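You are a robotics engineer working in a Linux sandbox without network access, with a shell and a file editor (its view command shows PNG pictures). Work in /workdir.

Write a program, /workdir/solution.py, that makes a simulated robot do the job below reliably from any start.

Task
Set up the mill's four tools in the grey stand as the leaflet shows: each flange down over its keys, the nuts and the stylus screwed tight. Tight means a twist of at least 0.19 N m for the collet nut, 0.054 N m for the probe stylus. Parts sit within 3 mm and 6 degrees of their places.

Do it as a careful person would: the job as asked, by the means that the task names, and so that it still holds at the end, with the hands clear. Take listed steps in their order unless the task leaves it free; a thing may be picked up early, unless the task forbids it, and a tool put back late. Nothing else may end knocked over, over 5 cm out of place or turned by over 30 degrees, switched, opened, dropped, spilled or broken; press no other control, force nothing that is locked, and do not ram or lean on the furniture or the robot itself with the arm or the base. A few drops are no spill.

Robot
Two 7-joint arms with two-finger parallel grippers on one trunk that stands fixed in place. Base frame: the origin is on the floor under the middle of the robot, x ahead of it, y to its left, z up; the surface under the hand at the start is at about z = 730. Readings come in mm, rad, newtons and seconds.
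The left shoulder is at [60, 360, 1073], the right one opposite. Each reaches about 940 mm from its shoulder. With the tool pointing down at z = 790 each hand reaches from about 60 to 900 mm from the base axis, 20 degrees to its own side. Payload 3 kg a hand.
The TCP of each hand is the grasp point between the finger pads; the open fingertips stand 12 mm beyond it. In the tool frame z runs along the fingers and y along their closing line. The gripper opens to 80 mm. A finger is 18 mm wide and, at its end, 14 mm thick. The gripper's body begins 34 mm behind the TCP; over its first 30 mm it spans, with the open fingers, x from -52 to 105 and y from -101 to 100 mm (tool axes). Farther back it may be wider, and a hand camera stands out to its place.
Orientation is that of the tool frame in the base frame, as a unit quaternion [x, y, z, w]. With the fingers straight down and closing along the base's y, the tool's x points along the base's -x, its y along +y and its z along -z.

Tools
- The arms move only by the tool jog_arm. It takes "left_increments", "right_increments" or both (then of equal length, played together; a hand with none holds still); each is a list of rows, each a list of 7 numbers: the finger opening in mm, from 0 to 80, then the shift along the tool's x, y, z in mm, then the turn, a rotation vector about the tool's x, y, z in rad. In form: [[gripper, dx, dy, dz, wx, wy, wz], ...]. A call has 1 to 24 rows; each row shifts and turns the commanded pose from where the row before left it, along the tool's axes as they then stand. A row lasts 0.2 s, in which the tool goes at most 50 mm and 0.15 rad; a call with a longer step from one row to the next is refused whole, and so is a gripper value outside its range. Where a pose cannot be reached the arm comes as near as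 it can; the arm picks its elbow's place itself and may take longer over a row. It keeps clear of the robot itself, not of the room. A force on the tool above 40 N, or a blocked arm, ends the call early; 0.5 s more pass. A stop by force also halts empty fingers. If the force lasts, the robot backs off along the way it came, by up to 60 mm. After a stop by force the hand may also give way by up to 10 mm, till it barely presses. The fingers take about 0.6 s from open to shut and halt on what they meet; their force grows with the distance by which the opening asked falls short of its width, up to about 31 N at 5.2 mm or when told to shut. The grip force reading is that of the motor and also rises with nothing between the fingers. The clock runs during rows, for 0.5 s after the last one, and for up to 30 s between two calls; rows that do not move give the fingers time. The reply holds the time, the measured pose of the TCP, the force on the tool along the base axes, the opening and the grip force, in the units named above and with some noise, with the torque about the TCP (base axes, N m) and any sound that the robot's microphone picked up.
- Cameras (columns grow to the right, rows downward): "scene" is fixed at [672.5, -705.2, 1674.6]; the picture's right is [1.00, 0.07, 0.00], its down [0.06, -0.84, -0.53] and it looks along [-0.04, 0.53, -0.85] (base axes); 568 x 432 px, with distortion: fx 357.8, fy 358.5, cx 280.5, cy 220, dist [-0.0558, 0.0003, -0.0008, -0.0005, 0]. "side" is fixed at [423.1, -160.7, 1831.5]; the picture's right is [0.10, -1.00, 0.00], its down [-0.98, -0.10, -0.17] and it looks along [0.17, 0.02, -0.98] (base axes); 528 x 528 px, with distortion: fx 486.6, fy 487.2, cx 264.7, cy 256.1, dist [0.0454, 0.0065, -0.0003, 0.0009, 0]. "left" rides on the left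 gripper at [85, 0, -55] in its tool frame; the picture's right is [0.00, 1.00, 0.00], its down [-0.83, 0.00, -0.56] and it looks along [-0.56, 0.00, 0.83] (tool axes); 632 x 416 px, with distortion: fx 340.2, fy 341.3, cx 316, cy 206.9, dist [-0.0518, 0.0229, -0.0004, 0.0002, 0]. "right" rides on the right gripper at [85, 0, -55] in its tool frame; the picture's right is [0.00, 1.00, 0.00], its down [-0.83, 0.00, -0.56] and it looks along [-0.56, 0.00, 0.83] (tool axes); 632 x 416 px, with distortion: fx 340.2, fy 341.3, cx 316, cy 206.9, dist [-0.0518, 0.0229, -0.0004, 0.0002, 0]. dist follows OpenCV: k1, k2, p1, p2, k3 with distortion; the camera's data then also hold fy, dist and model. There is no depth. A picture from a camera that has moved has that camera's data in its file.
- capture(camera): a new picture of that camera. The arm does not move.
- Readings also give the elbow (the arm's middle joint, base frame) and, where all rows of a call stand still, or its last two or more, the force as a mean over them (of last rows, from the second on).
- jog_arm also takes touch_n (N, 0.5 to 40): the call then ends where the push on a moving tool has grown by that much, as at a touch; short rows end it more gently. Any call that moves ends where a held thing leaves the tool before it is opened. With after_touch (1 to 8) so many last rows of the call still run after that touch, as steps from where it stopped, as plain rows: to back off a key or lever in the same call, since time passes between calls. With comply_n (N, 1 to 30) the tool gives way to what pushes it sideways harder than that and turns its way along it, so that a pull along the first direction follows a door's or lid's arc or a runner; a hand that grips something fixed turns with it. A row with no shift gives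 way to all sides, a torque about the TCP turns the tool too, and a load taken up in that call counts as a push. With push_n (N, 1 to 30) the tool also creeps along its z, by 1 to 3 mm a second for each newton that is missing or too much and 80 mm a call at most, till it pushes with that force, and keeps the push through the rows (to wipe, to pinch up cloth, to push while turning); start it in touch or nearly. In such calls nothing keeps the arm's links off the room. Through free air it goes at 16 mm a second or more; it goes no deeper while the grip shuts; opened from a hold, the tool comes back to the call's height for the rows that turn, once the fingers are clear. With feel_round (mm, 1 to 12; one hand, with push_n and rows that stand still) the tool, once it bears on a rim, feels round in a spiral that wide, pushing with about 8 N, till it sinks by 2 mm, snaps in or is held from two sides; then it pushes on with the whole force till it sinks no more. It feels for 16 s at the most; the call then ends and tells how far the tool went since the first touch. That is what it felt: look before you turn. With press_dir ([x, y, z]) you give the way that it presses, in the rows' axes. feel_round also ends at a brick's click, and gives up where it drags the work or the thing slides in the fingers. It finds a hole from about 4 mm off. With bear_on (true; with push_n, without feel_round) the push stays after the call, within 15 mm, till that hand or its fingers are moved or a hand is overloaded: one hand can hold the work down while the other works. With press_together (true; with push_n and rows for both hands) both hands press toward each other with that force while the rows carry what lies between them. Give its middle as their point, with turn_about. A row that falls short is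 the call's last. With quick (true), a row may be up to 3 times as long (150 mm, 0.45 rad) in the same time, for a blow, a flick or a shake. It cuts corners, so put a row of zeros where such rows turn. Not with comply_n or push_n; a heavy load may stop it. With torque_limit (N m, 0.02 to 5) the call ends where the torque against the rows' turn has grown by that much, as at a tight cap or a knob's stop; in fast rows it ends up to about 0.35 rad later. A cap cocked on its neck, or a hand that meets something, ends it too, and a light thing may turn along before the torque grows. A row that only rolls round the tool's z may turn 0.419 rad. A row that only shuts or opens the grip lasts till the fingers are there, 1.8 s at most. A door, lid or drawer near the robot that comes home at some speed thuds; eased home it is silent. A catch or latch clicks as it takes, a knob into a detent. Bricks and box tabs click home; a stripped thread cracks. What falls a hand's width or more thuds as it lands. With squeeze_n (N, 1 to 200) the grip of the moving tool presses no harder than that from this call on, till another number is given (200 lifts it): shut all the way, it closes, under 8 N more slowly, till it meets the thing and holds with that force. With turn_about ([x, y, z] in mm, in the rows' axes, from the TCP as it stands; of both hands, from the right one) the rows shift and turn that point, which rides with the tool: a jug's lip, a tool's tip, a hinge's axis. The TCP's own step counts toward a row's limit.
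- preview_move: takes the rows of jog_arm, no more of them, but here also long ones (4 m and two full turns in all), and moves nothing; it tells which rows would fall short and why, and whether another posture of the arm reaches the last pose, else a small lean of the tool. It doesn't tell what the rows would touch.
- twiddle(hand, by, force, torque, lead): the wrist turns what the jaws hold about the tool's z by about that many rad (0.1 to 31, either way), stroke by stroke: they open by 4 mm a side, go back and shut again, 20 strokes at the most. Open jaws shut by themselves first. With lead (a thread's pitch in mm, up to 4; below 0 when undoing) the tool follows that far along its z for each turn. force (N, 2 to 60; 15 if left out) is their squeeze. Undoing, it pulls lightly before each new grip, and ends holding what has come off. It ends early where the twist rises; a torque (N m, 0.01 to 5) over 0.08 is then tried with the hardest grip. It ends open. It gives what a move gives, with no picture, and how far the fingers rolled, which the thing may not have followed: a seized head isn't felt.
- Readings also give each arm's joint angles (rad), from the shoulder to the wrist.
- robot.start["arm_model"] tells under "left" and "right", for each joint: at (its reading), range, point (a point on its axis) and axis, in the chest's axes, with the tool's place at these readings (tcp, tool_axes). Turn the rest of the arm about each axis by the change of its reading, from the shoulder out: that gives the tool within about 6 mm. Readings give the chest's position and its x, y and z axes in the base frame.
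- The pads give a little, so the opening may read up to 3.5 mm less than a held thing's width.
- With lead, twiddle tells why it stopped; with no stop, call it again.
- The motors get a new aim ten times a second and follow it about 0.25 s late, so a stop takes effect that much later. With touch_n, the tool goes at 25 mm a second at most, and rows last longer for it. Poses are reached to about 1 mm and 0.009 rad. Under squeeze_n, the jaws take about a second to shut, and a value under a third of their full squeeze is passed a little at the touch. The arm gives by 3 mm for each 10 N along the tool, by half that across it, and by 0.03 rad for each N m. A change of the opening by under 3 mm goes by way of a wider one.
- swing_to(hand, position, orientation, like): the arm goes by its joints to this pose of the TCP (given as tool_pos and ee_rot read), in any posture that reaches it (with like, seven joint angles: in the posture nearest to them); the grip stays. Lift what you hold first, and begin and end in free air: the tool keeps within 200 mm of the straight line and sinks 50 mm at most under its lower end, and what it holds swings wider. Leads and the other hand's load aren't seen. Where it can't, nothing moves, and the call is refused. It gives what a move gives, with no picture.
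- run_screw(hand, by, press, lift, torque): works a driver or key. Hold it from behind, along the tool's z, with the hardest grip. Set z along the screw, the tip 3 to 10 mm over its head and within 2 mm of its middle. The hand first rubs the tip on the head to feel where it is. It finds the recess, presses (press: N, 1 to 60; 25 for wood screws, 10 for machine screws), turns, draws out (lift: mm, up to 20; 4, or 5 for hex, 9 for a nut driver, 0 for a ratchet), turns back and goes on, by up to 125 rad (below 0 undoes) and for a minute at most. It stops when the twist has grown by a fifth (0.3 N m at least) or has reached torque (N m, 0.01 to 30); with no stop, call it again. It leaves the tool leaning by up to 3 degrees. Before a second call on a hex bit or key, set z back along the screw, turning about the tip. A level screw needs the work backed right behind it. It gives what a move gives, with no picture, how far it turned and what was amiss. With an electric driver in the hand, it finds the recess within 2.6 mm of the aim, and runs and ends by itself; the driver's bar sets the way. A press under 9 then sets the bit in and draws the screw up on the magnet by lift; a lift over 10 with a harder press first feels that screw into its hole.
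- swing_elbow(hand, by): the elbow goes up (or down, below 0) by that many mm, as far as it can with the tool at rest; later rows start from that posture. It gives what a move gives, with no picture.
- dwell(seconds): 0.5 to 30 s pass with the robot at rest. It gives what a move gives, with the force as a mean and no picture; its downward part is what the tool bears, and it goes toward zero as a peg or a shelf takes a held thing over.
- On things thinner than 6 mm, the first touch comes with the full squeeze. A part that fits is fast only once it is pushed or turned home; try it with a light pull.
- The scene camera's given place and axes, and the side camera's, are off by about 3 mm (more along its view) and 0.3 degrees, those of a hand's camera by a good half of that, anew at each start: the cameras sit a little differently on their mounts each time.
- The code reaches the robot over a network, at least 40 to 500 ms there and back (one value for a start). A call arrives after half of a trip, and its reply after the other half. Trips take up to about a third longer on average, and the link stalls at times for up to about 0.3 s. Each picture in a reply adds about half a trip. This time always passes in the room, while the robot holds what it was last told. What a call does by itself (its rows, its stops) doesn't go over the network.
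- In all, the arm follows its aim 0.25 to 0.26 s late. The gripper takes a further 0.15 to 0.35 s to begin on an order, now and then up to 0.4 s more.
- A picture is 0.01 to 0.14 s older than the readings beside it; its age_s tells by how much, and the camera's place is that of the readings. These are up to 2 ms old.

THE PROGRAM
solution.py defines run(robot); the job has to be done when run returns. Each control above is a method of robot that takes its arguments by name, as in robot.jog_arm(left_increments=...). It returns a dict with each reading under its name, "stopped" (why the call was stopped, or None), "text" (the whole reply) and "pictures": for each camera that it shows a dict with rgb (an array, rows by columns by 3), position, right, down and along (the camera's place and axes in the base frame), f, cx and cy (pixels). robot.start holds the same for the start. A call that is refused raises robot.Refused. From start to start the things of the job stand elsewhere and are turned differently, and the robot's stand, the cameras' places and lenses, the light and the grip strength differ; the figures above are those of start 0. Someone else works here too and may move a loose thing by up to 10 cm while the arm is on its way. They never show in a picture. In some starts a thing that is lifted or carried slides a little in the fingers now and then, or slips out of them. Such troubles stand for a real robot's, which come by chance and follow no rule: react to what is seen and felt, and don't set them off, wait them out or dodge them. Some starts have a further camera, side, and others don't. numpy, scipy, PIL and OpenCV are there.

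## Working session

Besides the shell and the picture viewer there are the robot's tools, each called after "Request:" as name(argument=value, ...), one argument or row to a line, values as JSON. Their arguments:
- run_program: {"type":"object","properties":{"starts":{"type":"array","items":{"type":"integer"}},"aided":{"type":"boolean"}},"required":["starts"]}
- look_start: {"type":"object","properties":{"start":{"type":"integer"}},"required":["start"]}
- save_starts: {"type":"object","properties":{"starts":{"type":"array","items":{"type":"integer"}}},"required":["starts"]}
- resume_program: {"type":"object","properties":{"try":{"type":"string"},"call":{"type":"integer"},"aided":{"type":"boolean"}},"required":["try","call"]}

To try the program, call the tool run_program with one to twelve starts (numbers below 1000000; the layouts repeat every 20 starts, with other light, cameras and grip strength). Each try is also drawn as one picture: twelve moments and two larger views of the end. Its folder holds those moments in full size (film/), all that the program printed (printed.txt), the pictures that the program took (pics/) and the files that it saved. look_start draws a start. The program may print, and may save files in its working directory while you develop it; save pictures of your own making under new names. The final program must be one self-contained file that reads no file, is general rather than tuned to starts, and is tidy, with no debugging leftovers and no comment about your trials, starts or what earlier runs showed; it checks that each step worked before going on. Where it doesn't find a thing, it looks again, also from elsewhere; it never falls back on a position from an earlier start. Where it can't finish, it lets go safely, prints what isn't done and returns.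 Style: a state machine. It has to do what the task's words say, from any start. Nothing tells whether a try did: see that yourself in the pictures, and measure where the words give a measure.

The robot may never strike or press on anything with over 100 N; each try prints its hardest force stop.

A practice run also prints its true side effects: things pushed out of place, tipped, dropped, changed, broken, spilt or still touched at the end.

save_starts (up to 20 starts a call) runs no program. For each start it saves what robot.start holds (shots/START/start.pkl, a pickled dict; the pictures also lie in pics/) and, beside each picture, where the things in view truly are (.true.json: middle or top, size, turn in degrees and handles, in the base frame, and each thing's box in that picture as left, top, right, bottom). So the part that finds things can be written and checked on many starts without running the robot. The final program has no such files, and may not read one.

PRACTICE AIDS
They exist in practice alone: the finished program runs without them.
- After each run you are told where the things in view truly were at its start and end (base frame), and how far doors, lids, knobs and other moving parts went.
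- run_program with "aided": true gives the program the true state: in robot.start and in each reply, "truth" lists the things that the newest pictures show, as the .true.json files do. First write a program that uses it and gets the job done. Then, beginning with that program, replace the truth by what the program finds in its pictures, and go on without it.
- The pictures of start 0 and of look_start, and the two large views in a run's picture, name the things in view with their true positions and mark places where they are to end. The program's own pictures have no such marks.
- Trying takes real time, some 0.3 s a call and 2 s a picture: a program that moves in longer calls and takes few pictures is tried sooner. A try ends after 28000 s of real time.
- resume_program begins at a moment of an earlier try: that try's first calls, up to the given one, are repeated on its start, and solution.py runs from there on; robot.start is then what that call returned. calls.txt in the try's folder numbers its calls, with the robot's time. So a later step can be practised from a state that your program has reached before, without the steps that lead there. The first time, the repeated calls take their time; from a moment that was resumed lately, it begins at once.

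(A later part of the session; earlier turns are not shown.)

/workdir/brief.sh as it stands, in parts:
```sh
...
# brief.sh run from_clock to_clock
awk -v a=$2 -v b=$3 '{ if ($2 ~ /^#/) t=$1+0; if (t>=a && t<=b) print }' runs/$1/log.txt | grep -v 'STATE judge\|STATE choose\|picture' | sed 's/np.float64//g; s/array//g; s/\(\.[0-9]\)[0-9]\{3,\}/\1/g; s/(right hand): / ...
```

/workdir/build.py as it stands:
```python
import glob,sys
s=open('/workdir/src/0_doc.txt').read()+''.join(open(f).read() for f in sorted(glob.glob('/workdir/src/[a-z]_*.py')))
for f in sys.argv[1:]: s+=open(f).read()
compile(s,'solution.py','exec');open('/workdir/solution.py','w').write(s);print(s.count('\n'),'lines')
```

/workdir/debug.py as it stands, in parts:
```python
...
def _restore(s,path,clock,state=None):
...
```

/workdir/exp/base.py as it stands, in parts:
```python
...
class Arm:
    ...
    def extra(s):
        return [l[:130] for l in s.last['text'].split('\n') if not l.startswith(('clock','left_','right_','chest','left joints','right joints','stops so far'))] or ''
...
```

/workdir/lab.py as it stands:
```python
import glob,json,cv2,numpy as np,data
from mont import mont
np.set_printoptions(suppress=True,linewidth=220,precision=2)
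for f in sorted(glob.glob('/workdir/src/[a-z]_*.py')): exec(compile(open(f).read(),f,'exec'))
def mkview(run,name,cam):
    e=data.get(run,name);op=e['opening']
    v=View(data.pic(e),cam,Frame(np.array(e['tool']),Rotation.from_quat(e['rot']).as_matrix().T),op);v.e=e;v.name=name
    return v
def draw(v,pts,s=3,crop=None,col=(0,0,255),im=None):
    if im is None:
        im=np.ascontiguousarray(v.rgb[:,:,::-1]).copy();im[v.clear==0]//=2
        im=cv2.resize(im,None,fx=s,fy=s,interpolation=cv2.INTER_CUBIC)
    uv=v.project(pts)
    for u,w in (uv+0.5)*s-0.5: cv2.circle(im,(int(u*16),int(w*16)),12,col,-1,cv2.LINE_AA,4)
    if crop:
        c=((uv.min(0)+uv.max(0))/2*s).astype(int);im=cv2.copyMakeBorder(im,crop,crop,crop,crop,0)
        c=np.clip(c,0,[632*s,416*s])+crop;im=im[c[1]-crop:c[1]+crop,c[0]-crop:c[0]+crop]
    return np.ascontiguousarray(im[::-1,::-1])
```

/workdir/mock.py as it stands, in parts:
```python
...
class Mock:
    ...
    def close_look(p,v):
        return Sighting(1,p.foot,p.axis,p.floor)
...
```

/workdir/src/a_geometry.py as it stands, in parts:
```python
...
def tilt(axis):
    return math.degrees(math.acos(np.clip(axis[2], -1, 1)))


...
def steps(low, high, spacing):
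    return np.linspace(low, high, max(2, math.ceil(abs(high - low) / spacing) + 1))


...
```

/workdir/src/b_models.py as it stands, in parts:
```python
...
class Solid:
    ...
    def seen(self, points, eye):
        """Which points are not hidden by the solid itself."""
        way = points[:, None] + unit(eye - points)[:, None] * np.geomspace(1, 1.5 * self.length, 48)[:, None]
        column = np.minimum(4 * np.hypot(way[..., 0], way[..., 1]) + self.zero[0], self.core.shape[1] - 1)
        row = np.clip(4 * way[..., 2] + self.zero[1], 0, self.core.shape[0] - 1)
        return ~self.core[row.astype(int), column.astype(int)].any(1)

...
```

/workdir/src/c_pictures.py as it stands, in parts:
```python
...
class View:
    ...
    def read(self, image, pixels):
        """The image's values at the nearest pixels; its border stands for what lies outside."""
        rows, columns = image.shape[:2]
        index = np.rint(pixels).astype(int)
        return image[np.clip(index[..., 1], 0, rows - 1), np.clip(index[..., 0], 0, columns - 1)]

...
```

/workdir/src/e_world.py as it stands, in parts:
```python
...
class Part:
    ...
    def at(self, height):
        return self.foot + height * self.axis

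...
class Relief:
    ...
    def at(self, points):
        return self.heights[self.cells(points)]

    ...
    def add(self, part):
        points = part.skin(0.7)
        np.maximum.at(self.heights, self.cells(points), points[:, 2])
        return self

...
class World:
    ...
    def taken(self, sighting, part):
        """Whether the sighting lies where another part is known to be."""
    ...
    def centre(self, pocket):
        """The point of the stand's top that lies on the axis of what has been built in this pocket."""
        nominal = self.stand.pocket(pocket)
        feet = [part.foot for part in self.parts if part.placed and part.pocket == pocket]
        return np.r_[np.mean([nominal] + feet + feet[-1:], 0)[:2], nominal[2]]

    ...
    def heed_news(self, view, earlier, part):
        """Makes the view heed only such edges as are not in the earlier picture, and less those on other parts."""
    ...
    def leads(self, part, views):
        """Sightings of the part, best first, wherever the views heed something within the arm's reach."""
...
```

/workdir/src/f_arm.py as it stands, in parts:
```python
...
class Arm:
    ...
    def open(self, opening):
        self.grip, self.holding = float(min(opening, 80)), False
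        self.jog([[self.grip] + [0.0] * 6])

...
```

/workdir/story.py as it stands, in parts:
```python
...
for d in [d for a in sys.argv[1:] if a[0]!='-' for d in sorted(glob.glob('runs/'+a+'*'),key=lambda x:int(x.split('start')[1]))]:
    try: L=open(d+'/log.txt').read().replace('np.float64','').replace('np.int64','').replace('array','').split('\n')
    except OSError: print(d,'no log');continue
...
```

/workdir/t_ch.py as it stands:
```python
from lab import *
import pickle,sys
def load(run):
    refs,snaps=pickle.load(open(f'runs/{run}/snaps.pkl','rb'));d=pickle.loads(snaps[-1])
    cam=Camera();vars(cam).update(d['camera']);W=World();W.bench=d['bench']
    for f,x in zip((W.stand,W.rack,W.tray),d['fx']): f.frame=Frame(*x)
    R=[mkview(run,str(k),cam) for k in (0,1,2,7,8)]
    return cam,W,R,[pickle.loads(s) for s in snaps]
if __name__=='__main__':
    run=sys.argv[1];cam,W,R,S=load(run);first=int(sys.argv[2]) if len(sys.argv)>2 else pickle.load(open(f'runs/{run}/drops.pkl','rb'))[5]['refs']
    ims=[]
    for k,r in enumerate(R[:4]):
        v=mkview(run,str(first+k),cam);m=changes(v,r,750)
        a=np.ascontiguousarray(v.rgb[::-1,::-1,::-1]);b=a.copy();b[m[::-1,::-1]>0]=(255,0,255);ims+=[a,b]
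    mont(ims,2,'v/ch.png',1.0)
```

```bash
cd /workdir && cat > t_q.py <<'EOF'
"""t_q.py search|locate run[:clock,..] ... : replays searches / close looks offline against the truth"""
from t_ch import *
import re,time
NAMES={'chuck':'chuck','probe':'touch probe','red collet':'large','green collet':'medium','blue collet':'small','end mill':'end mill','chamfer mill':'chamfer','drill':'drill','nut':'nut','stylus':'stylus'}
def events(run,state):
    cam,W,R,S=load(run);L=open(f'runs/{run}/log.txt').read().split('\n')
    starts=[i for i,l in enumerate(L) if ' STATE %s '%state in l];snaps=[s for s in S if s['state']==state]
    if len(starts)!=len(snaps): snaps=[[s for s in snaps if abs(s['clock']-float(L[i].split()[0]))<0.06][-1] for i in starts]
    for i,s in zip(starts,snaps):
        pics=[]
        for l in L[i+1:]:
            if 'STATE' in l: break
            if ' picture ' in l: pics.append(l.split()[-1])
        if len(pics)<(5 if state=='search' else 2): continue
        W.holes=s['holes']
        for p,x in zip(W.parts,s['parts']): vars(p).update(x)
        part=W.parts[s['part']];V=[mkview(run,k,cam) for k in pics]
        T={tuple(x['centre']):x for v in V for x in v.e['truth'] if NAMES[part.kind.name] in x['name']}
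        T=[x for x in T.values() if not any(o is not part and o.kind is part.kind and o.foot is not None and np.linalg.norm(o.at(o.solid.length/2)-x['centre'])<12 for o in W.parts)]
        yield s['clock'],W,R,part,V,T
def show(s,part,T):
    if not s: return 'None'
    c=s.foot+s.axis*part.solid.length/2;d=min([np.linalg.norm(c-x['centre']) for x in T]+[999])
    return '%.2f(%.1f,t%.0f)'%(s.score,d,tilt(s.axis))
if __name__=='__main__':
  mode=sys.argv[1]
  for arg in sys.argv[2:]:
    run,_,only=arg.partition(':');seen=set()
    for clock,W,R,part,V,T in events(run,mode):
        if only and not any(abs(clock-float(x))<0.06 for x in only.split(',')): continue
        t=time.time();tt=[(np.round(x['centre']).astype(int).tolist(),x['tilt']) for x in T]
        if mode=='search':
            if str(tt) in seen: continue
            seen.add(str(tt));part.foot=None
            for v,r in zip(V,R): W.heed_news(v,r,part)
            U=[]
            for s in W.leads(part,V):
                if not W.taken(s,part) and all(np.linalg.norm(s.foot-u.foot)>25 for u in U): U.append(s)
            out=' '.join(show(s,part,T) for s in U[:5])
        else:
            d=min([np.linalg.norm(part.at(part.solid.length/2)-x['centre']) for x in T]+[999])
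            key=(part.kind.name,part.pocket,str(tt),tuple(np.rint(part.foot/10)))
            if key in seen or (not only and d>60 and np.linalg.norm(part.foot[:2]-W.centre(part.pocket)[:2])>3): continue
            seen.add(key);out='guess %.0f off: '%d+show(W.close_look(part,V),part,T)
        print(run[-2:],clock,part.kind.name,tt,'%.0fs'%(time.time()-t),out,flush=True)
EOF
export OMP_NUM_THREADS=1 OPENBLAS_NUM_THREADS=1; (python t_q.py search 020_start14 020_start15 020_start16 020_start17 > /tmp/q1.txt 2>&1 & python t_q.py search 020_start18 020_start19 020_start21 020_start25 > /tmp/q2.txt 2>&1; wait); cat /tmp/q1.txt /tmp/q2.txt
```

```text
14 84.7 chuck [([570, -68, 803], 0)] 14s 0.67(1.3,t0) 0.47(15.7,t15) 0.35(13.2,t13) 0.34(20.9,t20) 0.26(13.3,t22)
14 167.8 chuck [([560, -124, 757], 76)] 18s 0.50(1.0,t75) 0.13(50.6,t51) 0.08(74.1,t38) 0.08(90.6,t148) 0.08(76.0,t94)
14 441.5 probe [([550, -162, 762], 90)] 22s 0.53(1.5,t89) 0.31(12.0,t76) 0.28(12.6,t104) 0.13(292.0,t147) 0.12(372.4,t66)
14 1103.8 blue collet [([540, -385, 748], 180)] 22s 0.33(1.2,t178) 0.22(128.6,t175) 0.22(73.7,t176) 0.20(182.8,t167) 0.18(228.3,t112)
14 1212.0 blue collet [([506, -226, 742], 83)] 19s 0.43(0.9,t84) 0.21(234.9,t175) 0.19(344.4,t167) 0.17(130.5,t153) 0.16(287.5,t172)
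15 123.8 chuck [([546, -113, 757], 76)] 22s 0.48(0.7,t76) 0.32(363.6,t47) 0.28(12.7,t86) 0.21(366.0,t116) 0.21(14.6,t66)
15 609.6 drill [([632, -230, 864], 0)] 38s 0.31(382.0,t60) 0.29(419.7,t166) 0.28(72.8,t146) 0.26(347.6,t176) 0.26(370.8,t40)
15 1398.4 nut [([657, -95, 742], 0)] 19s 0.25(439.8,t127) 0.25(423.6,t146) 0.17(449.7,t60) 0.16(322.2,t80) 0.16(324.4,t101)
16 240.4 red collet [([516, -390, 747], 0)] 19s 0.47(2.4,t7) 0.20(126.8,t168) 0.16(12.8,t72) 0.16(28.4,t45) 0.12(29.2,t61)
16 398.5 end mill [([476, -67, 738], 90)] 20s 0.64(2.1,t91) 0.62(2.1,t91) 0.43(223.1,t90) 0.43(264.2,t84) 0.42(261.9,t120)
16 493.2 chamfer mill [([475, -359, 736], 90)] 21s 0.65(1.8,t90) 0.63(3.8,t90) 0.36(244.5,t144) 0.36(85.6,t67) 0.35(86.1,t156)
16 594.0 drill [([527, -401, 734], 90)] 27s 0.55(2.5,t96) 0.48(2.5,t88) 0.33(117.0,t60) 0.32(119.2,t120) 0.28(512.9,t24)
17 388.7 chamfer mill [([637, -489, 789], 0)] 21s 0.63(0.6,t1) 0.43(226.5,t130) 0.39(234.9,t36) 0.38(244.0,t74) 0.37(225.2,t31)
18 127.0 chuck [([148, -135, 71], 77), ([148, -136, 71], 77)] 9s 0.15(780.9,t92) 0.12(845.3,t57) 0.11(774.8,t72) 0.10(793.6,t108) 0.10(798.1,t82)
18 199.1 chuck [([148, -135, 71], 77)] 10s 0.14(804.5,t60) 0.14(839.8,t50) 0.13(797.6,t67) 0.12(815.1,t117) 0.11(786.2,t79)
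18 272.5 chuck [([148, -135, 71], 77), ([149, -135, 71], 77)] 10s 0.13(828.3,t43) 0.13(776.1,t76) 0.12(831.5,t128) 0.12(773.3,t77) 0.11(942.2,t156)
18 351.0 chuck [([149, -135, 71], 77)] 11s 0.13(848.8,t38) 0.11(820.1,t89) 0.10(920.5,t172) 0.09(911.2,t112) 0.09(783.8,t78)
18 499.4 chuck [([150, -135, 71], 77)] 13s 0.18(809.4,t114) 0.14(793.2,t78) 0.14(810.5,t116) 0.13(831.3,t52) 0.13(812.3,t117)
18 578.1 chuck [([150, -134, 71], 77)] 17s 0.15(836.7,t38) 0.14(842.8,t50) 0.14(806.9,t108) 0.14(807.4,t86) 0.14(776.6,t76)
18 861.1 red collet [([512, -169, 742], 83)] 16s 0.52(1.4,t84) 0.21(342.2,t172) 0.12(230.7,t123) 0.12(166.4,t127) 0.08(165.8,t137)
18 927.9 red collet [([561, -126, 742], 83)] 17s 0.48(0.7,t83) 0.21(386.8,t169) 0.17(394.5,t98) 0.16(363.8,t137) 0.10(293.0,t89)
18 1059.5 blue collet [([447, -384, 742], 83)] 18s 0.48(1.1,t84) 0.23(164.0,t176) 0.21(125.8,t174) 0.16(119.7,t45) 0.12(426.4,t128)
18 1249.2 nut [([557, -434, 766], 0)] 18s 0.50(1.2,t1) 0.23(16.2,t154) 0.23(156.5,t90) 0.22(162.6,t90) 0.22(169.2,t116)
19 283.9 green collet [([568, -352, 742], 83)] 19s 0.54(0.8,t84) 0.20(161.8,t170) 0.18(221.6,t26) 0.17(216.6,t160) 0.14(420.6,t124)
19 426.4 end mill [([792, -239, 738], 90)] 18s 0.48(5.1,t80) 0.48(5.3,t100) 0.39(442.0,t77) 0.39(441.4,t100) 0.38(444.7,t136)
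19 659.1 drill [([531, -252, 734], 90)] 34s 0.54(3.5,t92) 0.53(2.3,t88) 0.39(178.0,t124) 0.38(176.9,t56) 0.36(274.1,t118)
19 997.4 nut [([481, -351, 742], 180)] 18s 0.60(1.3,t177) 0.32(97.7,t85) 0.27(151.5,t124) 0.20(98.1,t90) 0.18(180.5,t69)
19 1122.2 nut [([611, -253, 742], 180)] 21s 0.50(0.8,t178) 0.29(333.5,t73) 0.26(292.2,t106) 0.26(263.0,t90) 0.24(263.1,t90)
21 2277.8 nut [([552, -560, 766], 0)] 23s 0.64(0.7,t0) 0.22(631.5,t70) 0.22(616.1,t112) 0.21(167.8,t59) 0.21(217.7,t155)
25 294.5 red collet [([515, -181, 747], 0)] 19s 0.54(0.6,t1) 0.19(332.4,t168) 0.17(31.8,t38) 0.13(328.1,t173) 0.12(329.4,t37)
25 570.1 drill [([630, -534, 794], 0)] 26s 0.44(5.3,t174) 0.40(5.3,t7) 0.40(229.2,t143) 0.37(216.4,t19) 0.34(647.7,t26)
25 901.8 nut [([505, -330, 742], 0)] 15s 0.58(5.6,t19) 0.23(31.8,t75) 0.17(32.0,t65) 0.09(189.7,t116) 0.09(187.8,t66)
25 957.5 nut [([568, -265, 742], 0)] 16s 0.59(0.9,t1) 0.32(8.7,t132) 0.09(24.9,t60) 0.09(126.8,t66) 0.09(450.5,t130)
```

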